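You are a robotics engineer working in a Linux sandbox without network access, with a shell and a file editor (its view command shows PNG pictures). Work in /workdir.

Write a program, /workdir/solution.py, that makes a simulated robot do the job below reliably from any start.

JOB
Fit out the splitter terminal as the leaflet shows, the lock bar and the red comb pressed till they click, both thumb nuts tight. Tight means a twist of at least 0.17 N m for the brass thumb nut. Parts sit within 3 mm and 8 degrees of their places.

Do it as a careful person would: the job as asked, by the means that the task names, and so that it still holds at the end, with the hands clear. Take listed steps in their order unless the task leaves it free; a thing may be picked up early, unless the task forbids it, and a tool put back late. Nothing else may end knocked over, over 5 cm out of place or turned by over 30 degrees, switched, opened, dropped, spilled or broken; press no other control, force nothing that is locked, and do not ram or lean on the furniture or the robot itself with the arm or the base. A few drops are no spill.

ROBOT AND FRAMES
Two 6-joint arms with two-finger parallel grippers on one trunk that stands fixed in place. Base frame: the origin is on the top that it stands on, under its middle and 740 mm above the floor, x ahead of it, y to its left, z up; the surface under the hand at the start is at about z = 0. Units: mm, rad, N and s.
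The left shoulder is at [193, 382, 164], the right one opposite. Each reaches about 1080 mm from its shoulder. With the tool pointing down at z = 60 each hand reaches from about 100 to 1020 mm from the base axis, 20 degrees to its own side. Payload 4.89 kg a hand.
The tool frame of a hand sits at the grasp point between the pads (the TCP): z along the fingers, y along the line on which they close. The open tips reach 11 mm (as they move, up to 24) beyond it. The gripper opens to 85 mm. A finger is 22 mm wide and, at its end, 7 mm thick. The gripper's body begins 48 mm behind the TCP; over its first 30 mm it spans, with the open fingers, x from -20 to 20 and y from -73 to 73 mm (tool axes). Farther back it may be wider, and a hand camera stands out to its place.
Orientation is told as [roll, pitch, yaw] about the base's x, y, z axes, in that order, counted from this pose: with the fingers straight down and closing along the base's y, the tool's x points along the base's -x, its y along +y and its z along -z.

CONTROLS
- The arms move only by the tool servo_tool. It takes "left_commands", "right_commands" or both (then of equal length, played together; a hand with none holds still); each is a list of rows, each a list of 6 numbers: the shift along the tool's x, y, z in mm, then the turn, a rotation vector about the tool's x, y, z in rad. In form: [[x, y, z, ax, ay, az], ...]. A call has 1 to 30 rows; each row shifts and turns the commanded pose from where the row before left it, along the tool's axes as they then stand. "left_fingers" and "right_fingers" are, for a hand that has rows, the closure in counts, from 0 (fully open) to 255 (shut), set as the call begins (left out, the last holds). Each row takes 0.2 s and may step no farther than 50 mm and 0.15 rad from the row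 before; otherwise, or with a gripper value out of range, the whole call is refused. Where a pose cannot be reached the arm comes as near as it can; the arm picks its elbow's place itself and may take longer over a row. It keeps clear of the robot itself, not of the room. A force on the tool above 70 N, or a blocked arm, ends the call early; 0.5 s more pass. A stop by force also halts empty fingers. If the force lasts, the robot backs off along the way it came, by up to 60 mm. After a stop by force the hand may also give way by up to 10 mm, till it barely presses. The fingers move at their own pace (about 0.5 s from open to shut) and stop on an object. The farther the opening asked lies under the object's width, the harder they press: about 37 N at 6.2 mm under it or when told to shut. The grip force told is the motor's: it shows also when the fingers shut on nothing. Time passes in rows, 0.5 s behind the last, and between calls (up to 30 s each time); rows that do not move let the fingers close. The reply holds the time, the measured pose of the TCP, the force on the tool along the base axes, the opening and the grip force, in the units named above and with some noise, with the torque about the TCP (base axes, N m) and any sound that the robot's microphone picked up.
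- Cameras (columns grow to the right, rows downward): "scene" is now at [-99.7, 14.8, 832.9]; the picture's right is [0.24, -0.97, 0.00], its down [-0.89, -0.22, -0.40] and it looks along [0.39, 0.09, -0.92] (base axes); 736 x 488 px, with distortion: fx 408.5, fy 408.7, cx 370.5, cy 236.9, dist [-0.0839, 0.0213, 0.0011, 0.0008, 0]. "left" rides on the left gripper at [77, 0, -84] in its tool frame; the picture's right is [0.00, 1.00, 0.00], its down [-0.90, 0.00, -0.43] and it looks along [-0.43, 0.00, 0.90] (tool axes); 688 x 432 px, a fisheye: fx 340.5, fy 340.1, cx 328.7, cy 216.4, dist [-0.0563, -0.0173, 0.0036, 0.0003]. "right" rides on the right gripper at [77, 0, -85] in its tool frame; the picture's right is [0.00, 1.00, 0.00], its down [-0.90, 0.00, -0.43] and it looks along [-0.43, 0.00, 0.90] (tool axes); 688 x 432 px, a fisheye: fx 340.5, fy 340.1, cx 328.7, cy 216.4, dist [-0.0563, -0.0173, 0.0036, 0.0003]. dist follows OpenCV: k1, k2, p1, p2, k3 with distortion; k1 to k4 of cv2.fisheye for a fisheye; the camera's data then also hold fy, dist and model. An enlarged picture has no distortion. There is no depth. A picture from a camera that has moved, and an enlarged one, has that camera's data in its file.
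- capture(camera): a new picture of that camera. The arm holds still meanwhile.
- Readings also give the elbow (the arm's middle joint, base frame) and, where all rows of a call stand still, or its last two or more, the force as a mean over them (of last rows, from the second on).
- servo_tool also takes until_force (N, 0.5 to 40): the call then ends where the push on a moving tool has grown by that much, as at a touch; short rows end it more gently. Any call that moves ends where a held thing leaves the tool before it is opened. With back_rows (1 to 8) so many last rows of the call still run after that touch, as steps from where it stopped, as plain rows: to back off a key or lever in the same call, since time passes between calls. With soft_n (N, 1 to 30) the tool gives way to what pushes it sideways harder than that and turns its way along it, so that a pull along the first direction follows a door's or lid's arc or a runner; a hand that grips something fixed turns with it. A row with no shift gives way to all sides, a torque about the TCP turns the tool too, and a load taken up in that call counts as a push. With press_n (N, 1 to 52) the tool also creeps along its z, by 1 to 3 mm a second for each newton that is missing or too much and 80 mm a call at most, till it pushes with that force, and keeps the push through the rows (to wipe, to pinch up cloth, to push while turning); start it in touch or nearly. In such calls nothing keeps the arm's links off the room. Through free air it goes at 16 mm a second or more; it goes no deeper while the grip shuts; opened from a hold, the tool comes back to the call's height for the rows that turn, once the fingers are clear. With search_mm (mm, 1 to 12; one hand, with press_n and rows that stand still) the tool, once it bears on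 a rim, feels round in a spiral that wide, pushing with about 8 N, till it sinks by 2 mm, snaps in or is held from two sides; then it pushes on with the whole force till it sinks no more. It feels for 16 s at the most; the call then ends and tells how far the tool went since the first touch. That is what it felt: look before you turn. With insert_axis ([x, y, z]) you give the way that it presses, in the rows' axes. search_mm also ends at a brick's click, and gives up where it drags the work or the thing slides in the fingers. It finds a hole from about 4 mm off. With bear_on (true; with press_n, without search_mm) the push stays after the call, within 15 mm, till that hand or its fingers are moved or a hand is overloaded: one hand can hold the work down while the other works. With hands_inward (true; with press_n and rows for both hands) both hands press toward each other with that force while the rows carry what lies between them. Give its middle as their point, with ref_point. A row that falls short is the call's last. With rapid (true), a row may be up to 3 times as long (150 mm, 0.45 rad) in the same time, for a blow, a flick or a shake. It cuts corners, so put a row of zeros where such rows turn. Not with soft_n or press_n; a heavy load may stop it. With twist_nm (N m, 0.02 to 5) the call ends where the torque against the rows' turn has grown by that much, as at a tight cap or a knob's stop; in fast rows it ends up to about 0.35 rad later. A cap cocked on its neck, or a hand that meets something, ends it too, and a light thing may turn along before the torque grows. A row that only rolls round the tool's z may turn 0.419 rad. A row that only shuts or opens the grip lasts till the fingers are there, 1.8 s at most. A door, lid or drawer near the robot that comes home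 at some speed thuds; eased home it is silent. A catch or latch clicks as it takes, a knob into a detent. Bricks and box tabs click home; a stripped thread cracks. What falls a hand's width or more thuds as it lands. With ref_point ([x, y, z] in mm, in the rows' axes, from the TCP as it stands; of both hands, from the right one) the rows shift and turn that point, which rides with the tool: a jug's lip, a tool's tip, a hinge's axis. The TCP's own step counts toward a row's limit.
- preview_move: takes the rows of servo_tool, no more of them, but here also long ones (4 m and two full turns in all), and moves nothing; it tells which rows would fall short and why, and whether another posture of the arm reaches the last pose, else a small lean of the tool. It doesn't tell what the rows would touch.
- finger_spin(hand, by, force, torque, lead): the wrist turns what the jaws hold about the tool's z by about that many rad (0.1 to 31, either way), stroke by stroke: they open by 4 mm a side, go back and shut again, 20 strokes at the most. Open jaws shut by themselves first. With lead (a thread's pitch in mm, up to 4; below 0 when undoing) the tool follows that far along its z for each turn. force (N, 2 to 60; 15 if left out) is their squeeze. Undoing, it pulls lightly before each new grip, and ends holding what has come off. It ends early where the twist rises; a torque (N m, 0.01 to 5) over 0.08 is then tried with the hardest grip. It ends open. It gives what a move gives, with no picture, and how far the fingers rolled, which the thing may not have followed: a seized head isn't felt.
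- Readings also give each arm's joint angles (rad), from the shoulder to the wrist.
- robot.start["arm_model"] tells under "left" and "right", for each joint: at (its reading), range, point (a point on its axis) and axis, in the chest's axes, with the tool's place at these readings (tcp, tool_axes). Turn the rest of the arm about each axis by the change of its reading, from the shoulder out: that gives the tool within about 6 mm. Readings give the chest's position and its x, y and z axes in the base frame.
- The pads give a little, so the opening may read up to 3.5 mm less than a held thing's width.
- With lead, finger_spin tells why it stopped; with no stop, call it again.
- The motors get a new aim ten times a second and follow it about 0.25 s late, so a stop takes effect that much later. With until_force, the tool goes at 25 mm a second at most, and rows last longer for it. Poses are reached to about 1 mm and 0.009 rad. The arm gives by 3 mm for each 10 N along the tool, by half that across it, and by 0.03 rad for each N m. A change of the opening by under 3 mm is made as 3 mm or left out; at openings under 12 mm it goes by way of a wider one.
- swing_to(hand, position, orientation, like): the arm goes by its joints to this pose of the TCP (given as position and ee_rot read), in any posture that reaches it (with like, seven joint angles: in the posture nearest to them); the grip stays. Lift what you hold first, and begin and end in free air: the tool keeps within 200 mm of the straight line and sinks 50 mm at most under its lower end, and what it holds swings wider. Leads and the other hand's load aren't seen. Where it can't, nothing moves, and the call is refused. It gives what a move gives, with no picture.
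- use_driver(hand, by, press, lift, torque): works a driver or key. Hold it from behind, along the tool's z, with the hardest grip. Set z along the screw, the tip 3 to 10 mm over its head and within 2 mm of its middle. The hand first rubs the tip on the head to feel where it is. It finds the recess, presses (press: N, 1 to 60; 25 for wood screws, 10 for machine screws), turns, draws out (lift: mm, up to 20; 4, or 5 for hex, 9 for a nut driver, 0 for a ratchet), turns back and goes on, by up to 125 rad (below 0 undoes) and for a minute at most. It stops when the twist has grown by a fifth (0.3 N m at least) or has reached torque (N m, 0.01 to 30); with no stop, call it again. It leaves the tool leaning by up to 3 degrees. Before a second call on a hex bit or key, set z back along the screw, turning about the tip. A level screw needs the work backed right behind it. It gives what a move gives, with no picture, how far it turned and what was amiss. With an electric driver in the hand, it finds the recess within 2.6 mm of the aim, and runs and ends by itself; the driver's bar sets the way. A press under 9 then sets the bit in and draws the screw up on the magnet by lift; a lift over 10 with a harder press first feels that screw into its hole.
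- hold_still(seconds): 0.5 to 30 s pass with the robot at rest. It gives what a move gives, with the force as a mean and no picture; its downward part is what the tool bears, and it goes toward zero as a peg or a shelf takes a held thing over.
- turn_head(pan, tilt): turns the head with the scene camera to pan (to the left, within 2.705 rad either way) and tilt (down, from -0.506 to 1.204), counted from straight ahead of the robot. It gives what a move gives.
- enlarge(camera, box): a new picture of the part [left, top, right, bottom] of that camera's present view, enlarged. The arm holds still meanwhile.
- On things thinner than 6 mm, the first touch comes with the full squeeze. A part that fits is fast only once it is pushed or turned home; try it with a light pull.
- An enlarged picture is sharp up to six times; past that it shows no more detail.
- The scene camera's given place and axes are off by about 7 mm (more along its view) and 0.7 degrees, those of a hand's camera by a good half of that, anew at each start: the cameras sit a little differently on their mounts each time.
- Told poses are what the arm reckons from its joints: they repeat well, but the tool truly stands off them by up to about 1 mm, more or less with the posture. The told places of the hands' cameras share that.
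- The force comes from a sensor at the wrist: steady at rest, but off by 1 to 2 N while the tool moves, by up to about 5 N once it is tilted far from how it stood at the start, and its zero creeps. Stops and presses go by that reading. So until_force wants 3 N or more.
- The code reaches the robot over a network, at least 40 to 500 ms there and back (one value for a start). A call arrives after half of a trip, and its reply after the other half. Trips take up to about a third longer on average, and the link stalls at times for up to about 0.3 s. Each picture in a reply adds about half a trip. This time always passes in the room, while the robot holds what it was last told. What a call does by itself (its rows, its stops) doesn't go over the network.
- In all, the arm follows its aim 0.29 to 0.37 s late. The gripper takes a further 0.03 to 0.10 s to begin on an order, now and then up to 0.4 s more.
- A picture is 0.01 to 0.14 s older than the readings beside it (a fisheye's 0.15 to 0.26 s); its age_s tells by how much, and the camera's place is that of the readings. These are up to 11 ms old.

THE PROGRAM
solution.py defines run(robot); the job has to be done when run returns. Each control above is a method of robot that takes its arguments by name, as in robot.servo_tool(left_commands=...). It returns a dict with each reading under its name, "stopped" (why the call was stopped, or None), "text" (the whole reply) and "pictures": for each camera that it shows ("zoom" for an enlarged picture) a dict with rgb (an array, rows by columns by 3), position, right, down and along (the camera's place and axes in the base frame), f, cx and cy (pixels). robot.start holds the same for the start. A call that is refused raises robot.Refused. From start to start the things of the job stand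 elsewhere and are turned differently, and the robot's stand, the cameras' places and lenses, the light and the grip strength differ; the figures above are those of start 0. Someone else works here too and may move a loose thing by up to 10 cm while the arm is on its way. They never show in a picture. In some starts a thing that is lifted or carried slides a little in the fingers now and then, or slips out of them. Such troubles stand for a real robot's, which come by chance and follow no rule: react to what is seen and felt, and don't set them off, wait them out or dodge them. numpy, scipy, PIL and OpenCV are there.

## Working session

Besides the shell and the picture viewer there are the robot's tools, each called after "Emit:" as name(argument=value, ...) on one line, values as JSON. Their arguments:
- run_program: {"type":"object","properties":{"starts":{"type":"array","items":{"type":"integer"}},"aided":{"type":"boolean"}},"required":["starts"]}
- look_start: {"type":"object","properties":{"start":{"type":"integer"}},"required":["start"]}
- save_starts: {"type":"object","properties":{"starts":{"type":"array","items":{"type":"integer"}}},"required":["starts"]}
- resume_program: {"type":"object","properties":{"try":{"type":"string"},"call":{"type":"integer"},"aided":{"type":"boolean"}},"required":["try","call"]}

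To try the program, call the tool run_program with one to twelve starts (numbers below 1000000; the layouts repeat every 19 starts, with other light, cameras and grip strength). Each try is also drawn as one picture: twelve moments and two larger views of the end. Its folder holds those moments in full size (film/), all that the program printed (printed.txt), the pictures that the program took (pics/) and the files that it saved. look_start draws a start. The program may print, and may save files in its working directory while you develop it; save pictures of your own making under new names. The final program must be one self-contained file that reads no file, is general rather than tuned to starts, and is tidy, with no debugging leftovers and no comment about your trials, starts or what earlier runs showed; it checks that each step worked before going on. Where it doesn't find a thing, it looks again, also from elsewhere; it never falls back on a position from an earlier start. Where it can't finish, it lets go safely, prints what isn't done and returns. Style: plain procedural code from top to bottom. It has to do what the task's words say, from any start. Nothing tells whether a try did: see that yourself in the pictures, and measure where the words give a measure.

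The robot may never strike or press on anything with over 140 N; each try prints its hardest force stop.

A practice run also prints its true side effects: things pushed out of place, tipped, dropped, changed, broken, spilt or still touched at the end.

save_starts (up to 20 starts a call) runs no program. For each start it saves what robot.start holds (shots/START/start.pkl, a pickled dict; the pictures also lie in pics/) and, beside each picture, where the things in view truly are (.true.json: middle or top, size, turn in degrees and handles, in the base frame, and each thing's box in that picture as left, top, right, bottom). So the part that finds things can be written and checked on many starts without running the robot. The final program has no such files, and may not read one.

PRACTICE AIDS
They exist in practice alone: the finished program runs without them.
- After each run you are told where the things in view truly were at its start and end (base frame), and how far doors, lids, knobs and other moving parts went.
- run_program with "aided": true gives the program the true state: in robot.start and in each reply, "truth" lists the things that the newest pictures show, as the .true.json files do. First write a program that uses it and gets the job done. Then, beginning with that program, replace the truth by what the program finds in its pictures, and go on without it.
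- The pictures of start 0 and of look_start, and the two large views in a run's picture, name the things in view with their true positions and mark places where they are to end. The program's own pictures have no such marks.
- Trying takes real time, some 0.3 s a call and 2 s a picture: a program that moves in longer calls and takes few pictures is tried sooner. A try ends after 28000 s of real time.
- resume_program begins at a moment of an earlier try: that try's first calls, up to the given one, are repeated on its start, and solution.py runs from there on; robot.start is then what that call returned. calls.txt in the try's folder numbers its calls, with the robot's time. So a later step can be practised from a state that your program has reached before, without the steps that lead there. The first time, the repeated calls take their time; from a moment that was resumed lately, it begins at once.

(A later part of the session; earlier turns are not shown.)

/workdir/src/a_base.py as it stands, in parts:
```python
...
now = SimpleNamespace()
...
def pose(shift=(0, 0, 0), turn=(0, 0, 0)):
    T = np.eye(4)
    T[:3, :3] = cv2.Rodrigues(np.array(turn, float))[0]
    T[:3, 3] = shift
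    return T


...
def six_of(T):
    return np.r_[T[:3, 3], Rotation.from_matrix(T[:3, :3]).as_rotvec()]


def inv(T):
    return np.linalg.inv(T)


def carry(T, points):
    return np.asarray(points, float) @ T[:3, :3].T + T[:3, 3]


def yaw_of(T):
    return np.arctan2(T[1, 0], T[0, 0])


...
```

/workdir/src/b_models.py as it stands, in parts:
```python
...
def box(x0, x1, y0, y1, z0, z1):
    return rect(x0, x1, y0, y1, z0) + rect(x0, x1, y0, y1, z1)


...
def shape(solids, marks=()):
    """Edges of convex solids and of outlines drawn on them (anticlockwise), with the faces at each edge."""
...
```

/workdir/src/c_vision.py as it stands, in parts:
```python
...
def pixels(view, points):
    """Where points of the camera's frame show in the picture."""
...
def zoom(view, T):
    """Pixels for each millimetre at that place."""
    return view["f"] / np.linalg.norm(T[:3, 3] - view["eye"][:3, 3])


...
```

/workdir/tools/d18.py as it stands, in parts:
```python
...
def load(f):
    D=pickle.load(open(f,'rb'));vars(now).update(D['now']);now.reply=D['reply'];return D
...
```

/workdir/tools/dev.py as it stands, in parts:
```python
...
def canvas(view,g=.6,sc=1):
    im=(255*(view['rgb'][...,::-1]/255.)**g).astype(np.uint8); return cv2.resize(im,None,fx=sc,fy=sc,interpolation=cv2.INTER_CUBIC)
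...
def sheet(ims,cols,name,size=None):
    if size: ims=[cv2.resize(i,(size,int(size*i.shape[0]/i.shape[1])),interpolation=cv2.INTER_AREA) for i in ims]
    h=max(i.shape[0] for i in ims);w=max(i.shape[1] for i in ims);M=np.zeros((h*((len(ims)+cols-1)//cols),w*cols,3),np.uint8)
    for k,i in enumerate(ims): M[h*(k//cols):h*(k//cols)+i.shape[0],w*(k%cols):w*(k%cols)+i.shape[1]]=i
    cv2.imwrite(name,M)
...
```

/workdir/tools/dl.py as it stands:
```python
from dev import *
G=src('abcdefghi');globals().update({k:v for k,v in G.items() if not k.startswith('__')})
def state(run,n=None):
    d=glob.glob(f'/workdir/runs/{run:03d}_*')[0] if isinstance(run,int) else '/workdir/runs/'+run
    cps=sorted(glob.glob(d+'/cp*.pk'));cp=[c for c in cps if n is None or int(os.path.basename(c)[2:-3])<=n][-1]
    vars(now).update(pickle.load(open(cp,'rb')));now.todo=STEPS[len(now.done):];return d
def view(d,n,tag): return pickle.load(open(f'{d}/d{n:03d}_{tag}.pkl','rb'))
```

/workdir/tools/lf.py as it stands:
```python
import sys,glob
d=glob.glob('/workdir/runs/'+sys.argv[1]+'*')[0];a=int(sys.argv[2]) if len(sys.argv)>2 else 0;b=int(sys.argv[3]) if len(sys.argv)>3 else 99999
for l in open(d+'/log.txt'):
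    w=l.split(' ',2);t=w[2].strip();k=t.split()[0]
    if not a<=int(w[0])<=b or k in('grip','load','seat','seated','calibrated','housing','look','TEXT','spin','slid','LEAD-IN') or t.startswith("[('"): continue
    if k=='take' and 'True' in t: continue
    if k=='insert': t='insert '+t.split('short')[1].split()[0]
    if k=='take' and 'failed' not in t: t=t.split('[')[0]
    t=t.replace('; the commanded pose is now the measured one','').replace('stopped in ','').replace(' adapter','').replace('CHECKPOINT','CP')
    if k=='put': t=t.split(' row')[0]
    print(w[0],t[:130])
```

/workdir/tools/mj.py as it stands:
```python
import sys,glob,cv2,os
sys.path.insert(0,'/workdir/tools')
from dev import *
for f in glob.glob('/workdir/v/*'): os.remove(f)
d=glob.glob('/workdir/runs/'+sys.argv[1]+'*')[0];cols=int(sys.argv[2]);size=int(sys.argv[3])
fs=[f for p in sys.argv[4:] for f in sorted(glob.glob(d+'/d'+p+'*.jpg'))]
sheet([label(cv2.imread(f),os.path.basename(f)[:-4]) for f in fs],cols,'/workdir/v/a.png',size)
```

Emit:
run_program(starts=[53,58,59,60,61,62,63,64,65,66,67,68])

```text
start 53: the program ran to its end; ended at 1352 s after 460 calls; force stops 0; side effects: none; picture: runs/042_start53/film.png
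truly, at the start (base frame, mm): black splitter block middle [150.0, 162.0, 7.0], turned 117.0 degrees; green duplex adapter middle [254.0, 269.0, 5.0], turned 89.0 degrees; green duplex adapter middle [154.0, 56.0, 5.0], turned -151.0 degrees; green duplex adapter middle [489.0, 304.0, 5.0], turned 162.0 degrees; green duplex adapter middle [278.0, 167.0, 5.0], turned -73.0 degrees; blue duplex adapter middle [354.0, 135.0, 5.0], turned -4.0 degrees; blue duplex adapter middle [370.0, 190.0, 5.0], turned 119.0 degrees; routing drum middle [484.0, 197.0, 10.0], turned -170.0 degrees; cable grommet middle [296.0, 357.0, 8.0], turned -41.0 degrees; tray spacer middle [139.0, -93.0, 9.0], turned 48.0 degrees; routing drum middle [390.0, 368.0, 10.0], turned -127.0 degrees; cable grommet middle [404.0, 114.0, 8.0], turned 2.0 degrees; tray spacer middle [417.0, -490.0, 9.0], turned -75.0 degrees; cream splice cassette middle [229.0, -360.0, 6.0], turned 75.0 degrees; clear cassette cover middle [356.0, -345.0, 8.0], turned -88.0 degrees; orange lock bar middle [454.0, -35.0, 5.0], turned -90.0 degrees
truly, at the end (base frame, mm): black splitter block middle [335.0, -71.0, 11.0], turned 90.0 degrees; green duplex adapter middle [252.0, -91.0, 19.0], turned -90.0 degrees; green duplex adapter middle [252.0, -8.0, 19.0], turned 90.0 degrees; green duplex adapter middle [252.0, -50.0, 19.0], turned -90.0 degrees; green duplex adapter middle [252.0, 35.0, 19.0], turned -90.0 degrees; blue duplex adapter middle [252.0, -133.0, 19.0], turned 90.0 degrees; blue duplex adapter middle [252.0, -175.0, 19.0], turned -90.0 degrees; routing drum middle [335.0, -175.0, 14.0], turned 167.0 degrees; cable grommet middle [399.0, -115.0, 22.0], turned 90.0 degrees; routing drum middle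 [335.0, 34.0, 14.0], turned -37.0 degrees; cable grommet middle [398.0, -26.0, 22.0], turned 90.0 degrees; cream splice cassette middle [335.0, -70.0, 28.0], turned 90.0 degrees; clear cassette cover middle [356.0, -345.0, 8.0], turned -88.0 degrees; orange lock bar middle [252.0, -70.0, 29.0], turned -90.0 degrees; brass thumb nut middle [158.0, -142.0, 9.0], turned -36.0 degrees; brass thumb nut middle [449.0, -419.0, 9.0], turned -50.0 degrees
Not done: comb, cover, thumb nut, thumb nut

start 58: the program ran to its end; ended at 1163 s after 449 calls; force stops 0; side effects: none; picture: runs/042_start58/film.png
truly, at the start (base frame, mm): black splitter block middle [373.0, 363.0, 7.0], turned -141.0 degrees; green duplex adapter middle [430.0, 235.0, 5.0], turned 157.0 degrees; green duplex adapter middle [154.0, 191.0, 5.0], turned 54.0 degrees; green duplex adapter middle [230.0, 218.0, 5.0], turned -124.0 degrees; green duplex adapter middle [269.0, 145.0, 5.0], turned -68.0 degrees; blue duplex adapter middle [182.0, -35.0, 5.0], turned -100.0 degrees; blue duplex adapter middle [557.0, 363.0, 5.0], turned 164.0 degrees; routing drum middle [342.0, 181.0, 10.0], turned 130.0 degrees; cable grommet middle [114.0, 274.0, 8.0], turned 146.0 degrees; tray spacer middle [405.0, -447.0, 9.0], turned -135.0 degrees; routing drum middle [184.0, 80.0, 10.0], turned 29.0 degrees; cable grommet middle [249.0, 303.0, 8.0], turned 48.0 degrees; tray spacer middle [359.0, -503.0, 9.0], turned -58.0 degrees; cream splice cassette middle [100.0, -181.0, 6.0], turned -6.0 degrees; clear cassette cover middle [296.0, -390.0, 8.0], turned -83.0 degrees; orange lock bar middle [454.0, -41.0, 5.0], turned -79.0 degrees
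truly, at the end (base frame, mm): black splitter block middle [335.0, -120.0, 11.0], turned -90.0 degrees; green duplex adapter middle [252.0, -57.0, 19.0], turned 90.0 degrees; green duplex adapter middle [252.0, -141.0, 19.0], turned -90.0 degrees; green duplex adapter middle [252.0, -99.0, 19.0], turned -90.0 degrees; green duplex adapter middle [252.0, -15.0, 19.0], turned 90.0 degrees; blue duplex adapter middle [252.0, -183.0, 19.0], turned 90.0 degrees; blue duplex adapter middle [252.0, -225.0, 19.0], turned -90.0 degrees; routing drum middle [335.0, -225.0, 14.0], turned -4.0 degrees; cable grommet middle [399.0, -165.0, 22.0], turned -90.0 degrees; tray spacer middle [336.0, -178.0, 13.0], turned 132.0 degrees; routing drum middle [335.0, -15.0, 14.0], turned -38.0 degrees; cable grommet middle [399.0, -75.0, 22.0], turned 90.0 degrees; cream splice cassette middle [335.0, -120.0, 28.0], turned -90.0 degrees; clear cassette cover middle [335.0, -121.0, 41.0], turned -90.0 degrees; orange lock bar middle [252.0, -120.0, 29.0], turned -90.0 degrees; brass thumb nut middle [335.0, -178.0, 46.0], turned 18.0 degrees
The terminal is fitted out.

start 59: the program ran to its end; ended at 1636 s after 547 calls; force stops 0; side effects: none; picture: runs/042_start59/film.png
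truly, at the start (base frame, mm): black splitter block middle [579.0, 356.0, 7.0], turned 178.0 degrees; green duplex adapter middle [101.0, 15.0, 5.0], turned -67.0 degrees; green duplex adapter middle [289.0, 264.0, 5.0], turned 114.0 degrees; green duplex adapter middle [346.0, 272.0, 5.0], turned 82.0 degrees; green duplex adapter middle [349.0, 191.0, 5.0], turned 121.0 degrees; blue duplex adapter middle [153.0, 258.0, 5.0], turned -66.0 degrees; blue duplex adapter middle [234.0, 344.0, 5.0], turned -72.0 degrees; routing drum middle [454.0, 322.0, 10.0], turned 79.0 degrees; cable grommet middle [476.0, 242.0, 8.0], turned -154.0 degrees; tray spacer middle [273.0, -337.0, 9.0], turned 150.0 degrees; routing drum middle [132.0, 147.0, 10.0], turned 152.0 degrees; cable grommet middle [362.0, 390.0, 8.0], turned 29.0 degrees; tray spacer middle [243.0, -451.0, 9.0], turned -70.0 degrees; cream splice cassette middle [191.0, -324.0, 6.0], turned -68.0 degrees; clear cassette cover middle [341.0, -281.0, 8.0], turned -87.0 degrees; orange lock bar middle [458.0, 74.0, 5.0], turned 99.0 degrees
truly, at the end (base frame, mm): black splitter block middle [335.0, -21.0, 11.0], turned -90.0 degrees; green duplex adapter middle [252.0, -41.0, 19.0], turned 90.0 degrees; green duplex adapter middle [252.0, 42.0, 19.0], turned 90.0 degrees; green duplex adapter middle [252.0, 0.0, 19.0], turned 90.0 degrees; green duplex adapter middle [252.0, 84.0, 19.0], turned -90.0 degrees; blue duplex adapter middle [252.0, -83.0, 19.0], turned 90.0 degrees; blue duplex adapter middle [252.0, -125.0, 19.0], turned 90.0 degrees; routing drum middle [335.0, 85.0, 14.0], turned 169.0 degrees; cable grommet middle [398.0, -65.0, 22.0], turned 90.0 degrees; tray spacer middle [335.0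, 38.0, 13.0], turned 37.0 degrees; routing drum middle [335.0, -125.0, 14.0], turned -135.0 degrees; cable grommet middle [399.0, 25.0, 22.0], turned 90.0 degrees; cream splice cassette middle [335.0, -21.0, 27.0], turned -90.0 degrees; clear cassette cover middle [335.0, -21.0, 40.0], turned -90.0 degrees; orange lock bar middle [252.0, -20.0, 29.0], turned 90.0 degrees; brass thumb nut middle [335.0, 38.0, 45.0], turned -155.0 degrees
The terminal is fitted out.

start 60: the program ran to its end; ended at 1524 s after 501 calls; force stops 0; side effects: none; picture: runs/042_start60/film.png
truly, at the start (base frame, mm): black splitter block middle [463.0, 370.0, 7.0], turned -97.0 degrees; green duplex adapter middle [242.0, 105.0, 5.0], turned -166.0 degrees; green duplex adapter middle [251.0, 299.0, 5.0], turned -99.0 degrees; green duplex adapter middle [281.0, 362.0, 5.0], turned 163.0 degrees; green duplex adapter middle [90.0, -39.0, 5.0], turned -46.0 degrees; blue duplex adapter middle [63.0, 127.0, 5.0], turned 12.0 degrees; blue duplex adapter middle [563.0, 237.0, 5.0], turned 152.0 degrees; routing drum middle [329.0, 212.0, 10.0], turned 112.0 degrees; cable grommet middle [358.0, 148.0, 8.0], turned 52.0 degrees; tray spacer middle [438.0, -203.0, 9.0], turned -131.0 degrees; routing drum middle [455.0, 243.0, 10.0], turned 6.0 degrees; cable grommet middle [373.0, 358.0, 8.0], turned -83.0 degrees; tray spacer middle [211.0, -595.0, 9.0], turned 178.0 degrees; cream splice cassette middle [118.0, -196.0, 6.0], turned -38.0 degrees; clear cassette cover middle [399.0, -452.0, 8.0], turned 58.0 degrees; orange lock bar middle [444.0, 11.0, 5.0], turned -87.0 degrees
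truly, at the end (base frame, mm): black splitter block middle [335.0, -71.0, 11.0], turned -90.0 degrees; green duplex adapter middle [252.0, -50.0, 19.0], turned 90.0 degrees; green duplex adapter middle [252.0, 35.0, 19.0], turned -90.0 degrees; green duplex adapter middle [252.0, -7.0, 19.0], turned 90.0 degrees; green duplex adapter middle [252.0, -91.0, 19.0], turned 90.0 degrees; blue duplex adapter middle [252.0, -133.0, 19.0], turned -90.0 degrees; blue duplex adapter middle [252.0, -175.0, 19.0], turned 90.0 degrees; routing drum middle [335.0, 35.0, 14.0], turned 158.0 degrees; cable grommet middle [399.0, -26.0, 22.0], turned -90.0 degrees; tray spacer middle [335.0, -13.0, 13.0], turned -23.0 degrees; routing drum middle [335.0, -175.0, 14.0], turned 6.0 degrees; cable grommet middle [399.0, -115.0, 22.0], turned 90.0 degrees; cream splice cassette middle [335.0, -70.0, 27.0], turned -90.0 degrees; clear cassette cover middle [335.0, -70.0, 40.0], turned 90.0 degrees; orange lock bar middle [252.0, -70.0, 29.0], turned -90.0 degrees; brass thumb nut middle [335.0, -12.0, 45.0], turned 177.0 degrees
The terminal is fitted out.

start 61: the program ran to its end; ended at 1371 s after 507 calls; force stops 0; side effects: none; picture: runs/042_start61/film.png
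truly, at the start (base frame, mm): black splitter block middle [499.0, 276.0, 7.0], turned -135.0 degrees; green duplex adapter middle [116.0, 159.0, 5.0], turned 142.0 degrees; green duplex adapter middle [303.0, 181.0, 5.0], turned 88.0 degrees; green duplex adapter middle [589.0, 319.0, 5.0], turned -20.0 degrees; green duplex adapter middle [280.0, 440.0, 5.0], turned -10.0 degrees; blue duplex adapter middle [133.0, 58.0, 5.0], turned 114.0 degrees; blue duplex adapter middle [149.0, 234.0, 5.0], turned 110.0 degrees; routing drum middle [346.0, 252.0, 10.0], turned -92.0 degrees; cable grommet middle [437.0, 395.0, 8.0], turned -144.0 degrees; tray spacer middle [295.0, -348.0, 9.0], turned 37.0 degrees; routing drum middle [259.0, 363.0, 10.0], turned 93.0 degrees; cable grommet middle [201.0, 426.0, 8.0], turned -77.0 degrees; tray spacer middle [493.0, -369.0, 9.0], turned -86.0 degrees; cream splice cassette middle [196.0, -235.0, 6.0], turned 144.0 degrees; clear cassette cover middle [391.0, -314.0, 8.0], turned 121.0 degrees; orange lock bar middle [448.0, 33.0, 5.0], turned 75.0 degrees
truly, at the end (base frame, mm): black splitter block middle [335.0, -20.0, 11.0], turned -90.0 degrees; green duplex adapter middle [252.0, 85.0, 19.0], turned 90.0 degrees; green duplex adapter middle [252.0, 43.0, 19.0], turned -90.0 degrees; green duplex adapter middle [252.0, 1.0, 19.0], turned -90.0 degrees; green duplex adapter middle [252.0, -41.0, 19.0], turned 90.0 degrees; blue duplex adapter middle [252.0, -125.0, 19.0], turned 90.0 degrees; blue duplex adapter middle [252.0, -83.0, 19.0], turned -90.0 degrees; routing drum middle [335.0, 84.0, 14.0], turned -136.0 degrees; cable grommet middle [398.0, 25.0, 22.0], turned -90.0 degrees; routing drum middle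 [335.0, -125.0, 14.0], turned -132.0 degrees; cable grommet middle [398.0, -65.0, 22.0], turned 90.0 degrees; tray spacer middle [335.0, 38.0, 13.0], turned 50.0 degrees; cream splice cassette middle [335.0, -19.0, 27.0], turned 90.0 degrees; clear cassette cover middle [335.0, -20.0, 40.0], turned 90.0 degrees; orange lock bar middle [252.0, -20.0, 29.0], turned 90.0 degrees; brass thumb nut middle [335.0, 38.0, 45.0], turned -158.0 degrees
The terminal is fitted out.

start 62: the program ran to its end; ended at 1516 s after 529 calls; force stops 0; side effects: none; picture: runs/042_start62/film.png
truly, at the start (base frame, mm): black splitter block middle [562.0, 263.0, 7.0], turned 173.0 degrees; green duplex adapter middle [105.0, 255.0, 5.0], turned -140.0 degrees; green duplex adapter middle [200.0, 142.0, 5.0], turned -23.0 degrees; green duplex adapter middle [198.0, 226.0, 5.0], turned -24.0 degrees; green duplex adapter middle [548.0, 370.0, 5.0], turned -114.0 degrees; blue duplex adapter middle [319.0, 397.0, 5.0], turned 65.0 degrees; blue duplex adapter middle [281.0, 222.0, 5.0], turned 90.0 degrees; routing drum middle [357.0, 293.0, 10.0], turned -176.0 degrees; cable grommet middle [236.0, 418.0, 8.0], turned 161.0 degrees; tray spacer middle [362.0, -461.0, 9.0], turned 166.0 degrees; routing drum middle [405.0, 380.0, 10.0], turned -14.0 degrees; cable grommet middle [233.0, 317.0, 8.0], turned 125.0 degrees; tray spacer middle [166.0, -131.0, 9.0], turned -73.0 degrees; cream splice cassette middle [37.0, -239.0, 6.0], turned 138.0 degrees; clear cassette cover middle [370.0, -177.0, 8.0], turned -6.0 degrees; orange lock bar middle [456.0, 19.0, 5.0], turned -91.0 degrees
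truly, at the end (base frame, mm): black splitter block middle [335.0, 30.0, 11.0], turned 90.0 degrees; green duplex adapter middle [252.0, 9.0, 19.0], turned -90.0 degrees; green duplex adapter middle [252.0, 51.0, 19.0], turned 90.0 degrees; green duplex adapter middle [252.0, 93.0, 19.0], turned -90.0 degrees; green duplex adapter middle [252.0, 135.0, 19.0], turned -90.0 degrees; blue duplex adapter middle [252.0, -75.0, 19.0], turned -90.0 degrees; blue duplex adapter middle [252.0, -33.0, 19.0], turned -90.0 degrees; routing drum middle [335.0, -76.0, 14.0], turned -176.0 degrees; cable grommet middle [399.0, -15.0, 22.0], turned -90.0 degrees; routing drum middle [335.0, 135.0, 14.0], turned 9.0 degrees; cable grommet middle [399.0, 75.0, 22.0], turned 90.0 degrees; tray spacer middle [335.0, 88.0, 13.0], turned -157.0 degrees; cream splice cassette middle [335.0, 31.0, 28.0], turned 90.0 degrees; clear cassette cover middle [335.0, 30.0, 40.0], turned 90.0 degrees; orange lock bar middle [252.0, 30.0, 29.0], turned -90.0 degrees; brass thumb nut middle [335.0, -28.0, 45.0], turned 162.0 degrees
The terminal is fitted out.

start 63: the program ran to its end; ended at 1245 s after 482 calls; force stops 0; side effects: none; picture: runs/042_start63/film.png
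truly, at the start (base frame, mm): black splitter block middle [522.0, 395.0, 7.0], turned -156.0 degrees; green duplex adapter middle [430.0, 425.0, 5.0], turned -67.0 degrees; green duplex adapter middle [283.0, 467.0, 5.0], turned 27.0 degrees; green duplex adapter middle [108.0, 285.0, 5.0], turned -2.0 degrees; green duplex adapter middle [162.0, 85.0, 5.0], turned 174.0 degrees; blue duplex adapter middle [413.0, 543.0, 5.0], turned 13.0 degrees; blue duplex adapter middle [211.0, 248.0, 5.0], turned 114.0 degrees; routing drum middle [570.0, 310.0, 10.0], turned 98.0 degrees; cable grommet middle [290.0, 218.0, 8.0], turned 60.0 degrees; tray spacer middle [166.0, -118.0, 9.0], turned -132.0 degrees; routing drum middle [358.0, 345.0, 10.0], turned 113.0 degrees; cable grommet middle [466.0, 244.0, 8.0], turned 176.0 degrees; tray spacer middle [113.0, 25.0, 9.0], turned -179.0 degrees; cream splice cassette middle [313.0, -225.0, 6.0], turned -109.0 degrees; clear cassette cover middle [410.0, -379.0, 8.0], turned 9.0 degrees; orange lock bar middle [448.0, -70.0, 5.0], turned -92.0 degrees
truly, at the end (base frame, mm): black splitter block middle [335.0, 29.0, 11.0], turned -90.0 degrees; green duplex adapter middle [252.0, 93.0, 19.0], turned 90.0 degrees; green duplex adapter middle [252.0, 51.0, 19.0], turned -90.0 degrees; green duplex adapter middle [252.0, 9.0, 19.0], turned 90.0 degrees; green duplex adapter middle [252.0, 134.0, 19.0], turned 90.0 degrees; blue duplex adapter middle [252.0, -75.0, 19.0], turned -90.0 degrees; blue duplex adapter middle [252.0, -33.0, 19.0], turned -90.0 degrees; routing drum middle [335.0, 135.0, 14.0], turned -60.0 degrees; cable grommet middle [399.0, 74.0, 22.0], turned 90.0 degrees; routing drum middle [335.0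, -76.0, 14.0], turned 158.0 degrees; cable grommet middle [398.0, -15.0, 22.0], turned 90.0 degrees; tray spacer middle [335.0, -28.0, 13.0], turned -67.0 degrees; cream splice cassette middle [335.0, 30.0, 28.0], turned -90.0 degrees; clear cassette cover middle [335.0, 31.0, 41.0], turned 90.0 degrees; orange lock bar middle [252.0, 30.0, 29.0], turned -90.0 degrees; brass thumb nut middle [335.0, 88.0, 46.0], turned -176.0 degrees
The terminal is fitted out.

start 64: the program ran to its end; ended at 1333 s after 491 calls; force stops 0; side effects: none; picture: runs/042_start64/film.png
truly, at the start (base frame, mm): black splitter block middle [526.0, 377.0, 7.0], turned -109.0 degrees; green duplex adapter middle [107.0, 151.0, 5.0], turned -32.0 degrees; green duplex adapter middle [367.0, 195.0, 5.0], turned -110.0 degrees; green duplex adapter middle [52.0, 283.0, 5.0], turned 114.0 degrees; green duplex adapter middle [148.0, 318.0, 5.0], turned 36.0 degrees; blue duplex adapter middle [177.0, 9.0, 5.0], turned 94.0 degrees; blue duplex adapter middle [424.0, 508.0, 5.0], turned 9.0 degrees; routing drum middle [254.0, 508.0, 10.0], turned -18.0 degrees; cable grommet middle [461.0, 251.0, 8.0], turned 7.0 degrees; tray spacer middle [227.0, -234.0, 9.0], turned 104.0 degrees; routing drum middle [353.0, 306.0, 10.0], turned -34.0 degrees; cable grommet middle [353.0, 426.0, 8.0], turned -100.0 degrees; tray spacer middle [209.0, -305.0, 9.0], turned 30.0 degrees; cream splice cassette middle [334.0, -258.0, 6.0], turned -152.0 degrees; clear cassette cover middle [477.0, -513.0, 8.0], turned -92.0 degrees; orange lock bar middle [451.0, 9.0, 5.0], turned 102.0 degrees
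truly, at the end (base frame, mm): black splitter block middle [335.0, -21.0, 11.0], turned -90.0 degrees; green duplex adapter middle [252.0, 42.0, 19.0], turned -90.0 degrees; green duplex adapter middle [252.0, 85.0, 19.0], turned -90.0 degrees; green duplex adapter middle [252.0, 0.0, 19.0], turned 90.0 degrees; green duplex adapter middle [252.0, -41.0, 19.0], turned -90.0 degrees; blue duplex adapter middle [252.0, -83.0, 19.0], turned -90.0 degrees; blue duplex adapter middle [252.0, -125.0, 19.0], turned -90.0 degrees; routing drum middle [335.0, -125.0, 14.0], turned -18.0 degrees; cable grommet middle [398.0, -65.0, 22.0], turned -90.0 degrees; routing drum middle [335.0, 84.0, 14.0], turned 12.0 degrees; cable grommet middle [398.0, 24.0, 22.0], turned -90.0 degrees; cream splice cassette middle [335.0, -20.0, 27.0], turned -90.0 degrees; clear cassette cover middle [335.0, -20.0, 40.0], turned -90.0 degrees; orange lock bar middle [252.0, -20.0, 29.0], turned 90.0 degrees; brass thumb nut middle [335.0, -78.0, 45.0], turned -14.0 degrees; brass thumb nut middle [335.0, 38.0, 45.0], turned 77.0 degrees
The terminal is fitted out.

start 65: the program ran to its end; ended at 1238 s after 480 calls; force stops 0; side effects: none; picture: runs/042_start65/film.png
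truly, at the start (base frame, mm): black splitter block middle [401.0, 312.0, 7.0], turned -100.0 degrees; green duplex adapter middle [185.0, 266.0, 5.0], turned 76.0 degrees; green duplex adapter middle [410.0, 154.0, 5.0], turned -101.0 degrees; green duplex adapter middle [431.0, 456.0, 5.0], turned 104.0 degrees; green duplex adapter middle [92.0, 49.0, 5.0], turned -89.0 degrees; blue duplex adapter middle [299.0, 454.0, 5.0], turned 103.0 degrees; blue duplex adapter middle [257.0, 335.0, 5.0], turned 24.0 degrees; routing drum middle [314.0, 217.0, 10.0], turned 32.0 degrees; cable grommet middle [233.0, 233.0, 8.0], turned 95.0 degrees; tray spacer middle [362.0, -510.0, 9.0], turned 72.0 degrees; routing drum middle [543.0, 280.0, 10.0], turned 174.0 degrees; cable grommet middle [465.0, 248.0, 8.0], turned 27.0 degrees; tray spacer middle [471.0, -343.0, 9.0], turned -117.0 degrees; cream splice cassette middle [372.0, -350.0, 6.0], turned 113.0 degrees; clear cassette cover middle [100.0, -117.0, 8.0], turned 112.0 degrees; orange lock bar middle [438.0, -69.0, 5.0], turned -82.0 degrees
truly, at the end (base frame, mm): black splitter block middle [335.0, -71.0, 11.0], turned -90.0 degrees; green duplex adapter middle [252.0, -7.0, 19.0], turned 90.0 degrees; green duplex adapter middle [252.0, 34.0, 19.0], turned -91.0 degrees; green duplex adapter middle [252.0, -91.0, 19.0], turned -90.0 degrees; green duplex adapter middle [252.0, -50.0, 19.0], turned 90.0 degrees; blue duplex adapter middle [252.0, -175.0, 19.0], turned -90.0 degrees; blue duplex adapter middle [252.0, -133.0, 19.0], turned -90.0 degrees; routing drum middle [335.0, 34.0, 14.0], turned 77.0 degrees; cable grommet middle [399.0, -115.0, 22.0], turned 90.0 degrees; routing drum middle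 [335.0, -175.0, 14.0], turned 61.0 degrees; cable grommet middle [398.0, -25.0, 22.0], turned 90.0 degrees; tray spacer middle [335.0, -128.0, 13.0], turned 113.0 degrees; cream splice cassette middle [335.0, -70.0, 27.0], turned 90.0 degrees; clear cassette cover middle [334.0, -70.0, 40.0], turned 90.0 degrees; orange lock bar middle [252.0, -70.0, 29.0], turned -90.0 degrees; brass thumb nut middle [335.0, -128.0, 45.0], turned -144.0 degrees
The terminal is fitted out.

start 66: the program ran to its end; ended at 1207 s after 408 calls; force stops 0; side effects: none; picture: runs/042_start66/film.png
truly, at the start (base frame, mm): black splitter block middle [428.0, 298.0, 7.0], turned -167.0 degrees; green duplex adapter middle [188.0, 28.0, 5.0], turned 81.0 degrees; green duplex adapter middle [503.0, 215.0, 5.0], turned -177.0 degrees; green duplex adapter middle [108.0, 106.0, 5.0], turned 14.0 degrees; green duplex adapter middle [190.0, 275.0, 5.0], turned -118.0 degrees; blue duplex adapter middle [302.0, 218.0, 5.0], turned -65.0 degrees; blue duplex adapter middle [322.0, 369.0, 5.0], turned 4.0 degrees; routing drum middle [79.0, 229.0, 10.0], turned 11.0 degrees; cable grommet middle [435.0, 205.0, 8.0], turned -6.0 degrees; tray spacer middle [580.0, -390.0, 9.0], turned -66.0 degrees; routing drum middle [328.0, 114.0, 10.0], turned -14.0 degrees; cable grommet middle [206.0, 113.0, 8.0], turned 127.0 degrees; tray spacer middle [136.0, -257.0, 9.0], turned -78.0 degrees; cream splice cassette middle [130.0, -122.0, 6.0], turned -121.0 degrees; clear cassette cover middle [358.0, -390.0, 8.0], turned 150.0 degrees; orange lock bar middle [447.0, -103.0, 5.0], turned -87.0 degrees
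truly, at the end (base frame, mm): black splitter block middle [335.0, -121.0, 11.0], turned -90.0 degrees; green duplex adapter middle [252.0, -141.0, 19.0], turned -90.0 degrees; green duplex adapter middle [252.0, -58.0, 19.0], turned -90.0 degrees; green duplex adapter middle [252.0, -15.0, 19.0], turned -90.0 degrees; green duplex adapter middle [252.0, -99.0, 19.0], turned -90.0 degrees; blue duplex adapter middle [252.0, -183.0, 19.0], turned 90.0 degrees; blue duplex adapter middle [252.0, -225.0, 19.0], turned 90.0 degrees; routing drum middle [335.0, -225.0, 14.0], turned 169.0 degrees; cable grommet middle [399.0, -165.0, 22.0], turned -90.0 degrees; routing drum middle [335.0, -15.0, 14.0], turned -14.0 degrees; cable grommet middle [398.0, -76.0, 22.0], turned -90.0 degrees; tray spacer middle [335.0, -62.0, 13.0], turned 124.0 degrees; cream splice cassette middle [335.0, -120.0, 27.0], turned -90.0 degrees; clear cassette cover middle [335.0, -120.0, 40.0], turned 90.0 degrees; orange lock bar middle [252.0, -120.0, 29.0], turned -90.0 degrees; brass thumb nut middle [335.0, -62.0, 45.0], turned -157.0 degrees
The terminal is fitted out.

start 67: the program ran to its end; ended at 1466 s after 513 calls; force stops 0; side effects: none; picture: runs/042_start67/film.png
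truly, at the start (base frame, mm): black splitter block middle [378.0, 349.0, 7.0], turned -78.0 degrees; green duplex adapter middle [463.0, 217.0, 5.0], turned 33.0 degrees; green duplex adapter middle [253.0, 164.0, 5.0], turned -91.0 degrees; green duplex adapter middle [330.0, 76.0, 5.0], turned 96.0 degrees; green duplex adapter middle [295.0, 270.0, 5.0], turned -17.0 degrees; blue duplex adapter middle [360.0, 146.0, 5.0], turned 177.0 degrees; blue duplex adapter middle [186.0, 297.0, 5.0], turned 21.0 degrees; routing drum middle [144.0, 187.0, 10.0], turned -59.0 degrees; cable grommet middle [387.0, 84.0, 8.0], turned 25.0 degrees; tray spacer middle [181.0, -322.0, 9.0], turned -108.0 degrees; routing drum middle [222.0, 81.0, 10.0], turned 91.0 degrees; cable grommet middle [524.0, 161.0, 8.0], turned -141.0 degrees; tray spacer middle [244.0, -434.0, 9.0], turned -125.0 degrees; cream splice cassette middle [398.0, -614.0, 6.0], turned 177.0 degrees; clear cassette cover middle [121.0, -163.0, 8.0], turned 39.0 degrees; orange lock bar middle [444.0, 9.0, 5.0], turned -81.0 degrees
truly, at the end (base frame, mm): black splitter block middle [335.0, -121.0, 11.0], turned -90.0 degrees; green duplex adapter middle [252.0, -141.0, 19.0], turned -90.0 degrees; green duplex adapter middle [252.0, -100.0, 19.0], turned -90.0 degrees; green duplex adapter middle [252.0, -15.0, 19.0], turned 89.0 degrees; green duplex adapter middle [252.0, -58.0, 19.0], turned -90.0 degrees; blue duplex adapter middle [252.0, -183.0, 19.0], turned 90.0 degrees; blue duplex adapter middle [252.0, -225.0, 19.0], turned 90.0 degrees; routing drum middle [335.0, -225.0, 14.0], turned 76.0 degrees; cable grommet middle [399.0, -76.0, 22.0], turned 90.0 degrees; routing drum middle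 [335.0, -16.0, 14.0], turned -111.0 degrees; cable grommet middle [399.0, -165.0, 22.0], turned -90.0 degrees; cream splice cassette middle [335.0, -120.0, 27.0], turned 90.0 degrees; clear cassette cover middle [335.0, -120.0, 40.0], turned 90.0 degrees; orange lock bar middle [252.0, -120.0, 29.0], turned -90.0 degrees; brass thumb nut middle [335.0, -62.0, 45.0], turned -31.0 degrees; brass thumb nut middle [335.0, -178.0, 45.0], turned 111.0 degrees
The terminal is fitted out.

start 68: the program ran to its end; ended at 1335 s after 425 calls; force stops 0; side effects: none; picture: runs/042_start68/film.png
truly, at the start (base frame, mm): black splitter block middle [439.0, 132.0, 7.0], turned -21.0 degrees; green duplex adapter middle [186.0, 112.0, 5.0], turned -151.0 degrees; green duplex adapter middle [261.0, 278.0, 5.0], turned -8.0 degrees; green duplex adapter middle [206.0, 257.0, 5.0], turned -168.0 degrees; green duplex adapter middle [419.0, 282.0, 5.0], turned -121.0 degrees; blue duplex adapter middle [142.0, 277.0, 5.0], turned 97.0 degrees; blue duplex adapter middle [259.0, 140.0, 5.0], turned -161.0 degrees; routing drum middle [505.0, 222.0, 10.0], turned 148.0 degrees; cable grommet middle [332.0, 370.0, 8.0], turned 58.0 degrees; tray spacer middle [128.0, -81.0, 9.0], turned -168.0 degrees; routing drum middle [109.0, 50.0, 10.0], turned -17.0 degrees; cable grommet middle [323.0, 118.0, 8.0], turned 72.0 degrees; tray spacer middle [186.0, -211.0, 9.0], turned 73.0 degrees; cream splice cassette middle [308.0, -335.0, 6.0], turned 156.0 degrees; clear cassette cover middle [276.0, -517.0, 8.0], turned 7.0 degrees; orange lock bar middle [444.0, -113.0, 5.0], turned -84.0 degrees
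truly, at the end (base frame, mm): black splitter block middle [335.0, -70.0, 11.0], turned -90.0 degrees; green duplex adapter middle [252.0, 34.0, 19.0], turned 90.0 degrees; green duplex adapter middle [252.0, -91.0, 19.0], turned 90.0 degrees; green duplex adapter middle [252.0, -49.0, 19.0], turned 90.0 degrees; green duplex adapter middle [252.0, -8.0, 19.0], turned -90.0 degrees; blue duplex adapter middle [252.0, -175.0, 19.0], turned -90.0 degrees; blue duplex adapter middle [252.0, -133.0, 19.0], turned 90.0 degrees; routing drum middle [335.0, 34.0, 14.0], turned -32.0 degrees; cable grommet middle [399.0, -25.0, 22.0], turned 90.0 degrees; routing drum middle [335.0, -175.0, 14.0], turned 74.0 degrees; cable grommet middle [399.0, -115.0, 22.0], turned -90.0 degrees; cream splice cassette middle [335.0, -70.0, 28.0], turned 90.0 degrees; clear cassette cover middle [335.0, -70.0, 40.0], turned 90.0 degrees; orange lock bar middle [252.0, -70.0, 29.0], turned -90.0 degrees; brass thumb nut middle [335.0, -12.0, 45.0], turned -68.0 degrees; brass thumb nut middle [335.0, -128.0, 45.0], turned 20.0 degrees
The terminal is fitted out.
```

```bash
cd /workdir; python tools/lf.py 042_start53 300 999 | cut -c1-150; grep -h 'look comb\|look cassette' runs/042_start53/log.txt; for d in runs/042_*; do echo $d $(grep -c 'LEAD-IN\|take failed\|NOT SEATED\|not there' $d/log.txt) audits $(grep audit $d/log.txt | cut -d' ' -f4- | tr '\n' ' ') mem $(grep CHECKP $d/log.txt | tail -1 | awk '{print $NF}'); done
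```

```text
314 insert -0.19
317 CP 315
331 insert -0.46
334 CP 315
334 choice right 56.00 70.00 17.46 lean 0.30 0 0
341 take cassette right False short 0.50 width 56.10 26.70 
344 put down [323.24 -468.83] -0.10 True
360 insert 12.13
364 insert 0.04
367 CP 315
367 no grip [array([631.22, -345.24, 0. ])]
377 fallen comb 3 0.78 [294.61 -265.96 7.31] tilt 0.91 off 9.55
377 choice right 0 0 144.63 lean 0.83 0 0
393 fallen comb 3 0.78 [294.92 -266.1 6.98] tilt 0.87 off 0.34
393 choice left 0 0 161.24 lean 0.83 0 0
411 fallen comb 3 0.77 [294.98 -266.2 7.8 ] tilt 0.86 off 0.12
411 choice right 0 0 198.94 lean 0.56 0 0
411 no place comb
411 choice right 0 0 240.94 lean 0.56 0 0
411 no place comb
411 choice right 0 0 282.94 lean 0.56 0 0
411 no place comb
411 choice right 0 0 324.94 lean 0.56 0 0
411 no place comb
411 choice right 0 0 366.94 lean 0.56 0 0
411 no place comb
411 choice right 0 0 408.94 lean 0.56 0 0
411 no place comb
411 choice right 0 0 450.94 lean 0.56 0 0
411 no place comb
411 choice right 0 0 492.94 lean 0.56 0 0
411 no place comb
411 choice right 0 0 534.94 lean 0.56 0 0
411 no place comb
411 choice right 0 0 576.94 lean 0.56 0 0
411 no place comb
411 choice right 0 0 618.94 lean 0.56 0 0
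411 no place comb
411 choice right 0 0 660.94 lean 0.56 0 0
411 no place comb
411 choice right 0 0 702.94 lean 0.56 0 0
411 no place comb
411 choice right 0 0 744.94 lean 0.56 0 0
411 no place comb
411 choice right 0 0 786.94 lean 0.56 0 0
411 no place comb
411 choice right 0 0 828.94 lean 0.56 0 0
411 no place comb
411 choice right 0 0 870.94 lean 0.56 0 0
411 no place comb
411 choice right 0 0 912.94 lean 0.56 0 0
411 no place comb
411 choice right 0 0 954.94 lean 0.56 0 0
411 no place comb
411 choice right 0 0 996.94 lean 0.56 0 0
411 no place comb
411 choice right 0 0 1038.94 lean 0.56 0 0
427 fallen comb 3 0.77 [294.76 -265.86 5.69] tilt 0.80 off 0.40
427 choice right 0 0 1080.38 lean 0.54 0 0
443 fallen comb 3 0.77 [295.25 -266.06 6.68] tilt 0.83 off 0.53
443 choice right 0 0 1121.85 lean 0.55 0 0
459 fallen comb 3 0.69 [295.87 -270.4 0.96] tilt 0.05 off 4.38
459 choice right 0 0 384.41 lean 0.89 0 0
459 no place comb
459 choice left 0 0 398.28 lean 0.89 0 0
459 no place comb
459 choice right 0 0 438.41 lean 0.89 0 0
459 no place comb
459 choice left 0 0 452.28 lean 0.89 0 0
459 no place comb
459 choice right 0 0 492.41 lean 0.89 0 0
459 no place comb
459 choice left 0 0 506.28 lean 0.89 0 0
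459 no place comb
459 choice right 0 0 546.41 lean 0.89 0 0
459 no place comb
459 choice left 0 0 560.28 lean 0.89 0 0
459 no place comb
459 choice right 0 0 600.41 lean 0.89 0 0
459 no place comb
459 choice left 0 0 614.28 lean 0.89 0 0
459 no place comb
459 choice right 0 0 654.41 lean 0.89 0 0
459 no place comb
459 choice left 0 0 668.28 lean 0.89 0 0
459 no place comb
459 choice right 0 0 708.41 lean 0.89 0 0
459 no place comb
459 choice left 0 0 722.28 lean 0.89 0 0
459 no place comb
337 760 look cassette 0.78 0.78
349 794 look cassette 0.88 0.88
runs/042_start53 1 audits mem 315
runs/042_start58 0 audits mem 249
runs/042_start59 1 audits 3 [] 3 [] mem 310
runs/042_start60 1 audits 3 [] mem 297
runs/042_start61 1 audits 3 [] mem 321
runs/042_start62 3 audits 3 [] mem 317
runs/042_start63 3 audits mem 314
runs/042_start64 1 audits mem 302
runs/042_start65 0 audits mem 249
runs/042_start66 0 audits mem 247
runs/042_start67 2 audits 3 [] mem 321
runs/042_start68 0 audits mem 249
```

```bash
cd /workdir; python tools/mj.py 042_start53 3 500 377 459; cat > tools/d37.py <<'EOF'
from dl import *
d=state('042_start53',367)
print(six_of(now.housing));print([(p.name,p.pose[:2,3],yaw_of(p.pose),p.quality) for p in now.parts])
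for into,half in now.furniture: print(six_of(inv(now.housing)@inv(into)),half)
EOF
cd tools; python d37.py; ls ../shots | head -30; python - <<'EOF'
import json,glob
for f in sorted(glob.glob('/workdir/shots/15/**/*.true.json',recursive=True)):
    j=json.load(open(f));print(f,[t for t in (j if isinstance(j,list) else j.get('things',[])) if 'comb' in str(t)])
EOF
```

```text
[334.81 -69.89  -0.04   0.     0.    -0.  ]
[('thumb nut', array([ 157.43, -142.04]), np.float64(4.836302833357023e-10), np.float64(0.8998940380425295)), ('thumb nut', array([ 449.65, -417.75]), np.float64(1.7573741663729867e-11), np.float64(0.8905391068215649)), ('cover', array([ 356.29, -344.5 ]), np.float64(1.6103116218419171), np.float64(0.5016155641531491)), ('comb', array([ 631.22, -345.24]), np.float64(-0.042104993051419355), np.float64(0.5155145232543361))]
[800.   0. 160.   0.  -0.  -0.] [400. 900. 160.]
[-50. 918. 140.   0.  -0.  -0.] [450. 282. 140.]
[  592.5 -1047.5   390.      0.     -0.     -0. ] [607.5 352.5 440. ]
[297.5 480.5  42.    0.   -0.   -0. ] [47.5 47.5 42. ]
[ 319.  -457.5   57.5    0.    -0.    -0. ] [ 81.  107.5  57.5]
[260.14 -16.24 135.98   0.01  -1.07   0.01] [157.5 211.    5. ]
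[279.49 -15.77   5.14   0.    -0.01   0.01] [ 95. 211.   4.]
[326.55 -15.3   86.4    0.    -0.01   0.01] [ 47.5 211.   85. ]
0
1
10
11
12
13
14
15
16
17
18
19
2
20
3
37
38
4
5
6
7
8
9
/workdir/shots/15/pics/000_left.true.json []
/workdir/shots/15/pics/000_right.true.json []
/workdir/shots/15/pics/000_scene.true.json []
```

View /workdir/v/a.png

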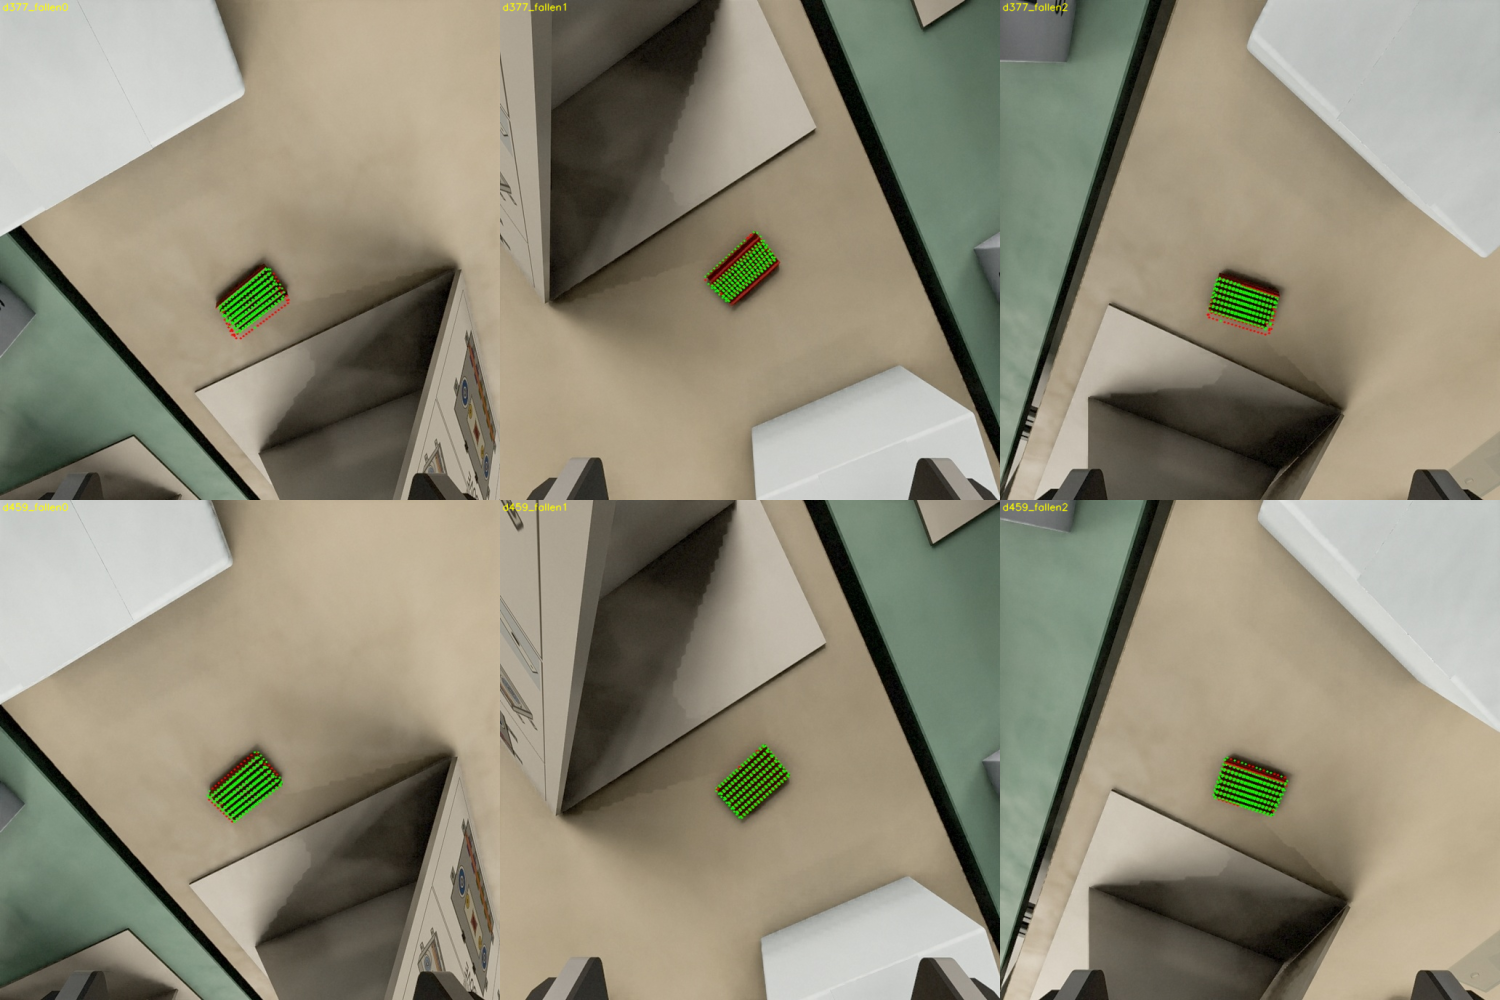

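```bash
cd /workdir; for d in runs/0*_start34 runs/0*_start15; do echo $d; grep -h 'comb' $d/log.txt | grep -v 'load\|\[(' | head -4 | cut -c1-150; done 2>/dev/null; cat > tools/d38.py <<'EOF'
from dl import *
d=state('042_start53',367)
ims=[]
for k in range(3):
    v=view(d,377,'fallen%d'%k);im=canvas(v,.8);print(im.shape,(inv(now.housing)@v['eye'])[:3,3],zoom(v,v['items'][0]))
    for (into,half),c in zip(now.furniture[4:],((0,0,255),(0,255,0),(255,0,0),(255,0,255))):
        m=shape([box(-half[0],half[0],-half[1],half[1],-half[2],half[2])])
        for a,b in m.ends:
            P=carry(inv(v['eye'])@inv(into),np.linspace(a,b,150));P=P[P[:,2]>30]
            for u,w in pixels(v,P).clip(-9,3000): cv2.circle(im,(int(u),int(w)),1,c,-1)
    ims.append(im)
sheet(ims,3,'/workdir/v/a.png')
EOF
cd tools; python d38.py
```

```text
runs/027_start34
361 652 FAILED comb
runs/029_start34
runs/030_start34
776 1837 look comb 0.29 0.58
786 1863 look comb 0.71 0.71
790 1871 take comb right False short 0.60 width 24.10 50.10 [0. -0.7 0.9]
798 1891 look comb 0.84 0.85
runs/031_start34
runs/032_start34
runs/033_start34
runs/034_start34
runs/035_start34
runs/0*_start15
(688, 688, 3) [ 245.46 -372.16  240.39] 2.109607568167748
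(688, 688, 3) [ 296.98 -265.17  262.79] 2.1636665676408406
(688, 688, 3) [ 355.62 -368.66  238.19] 2.099961952338297
```

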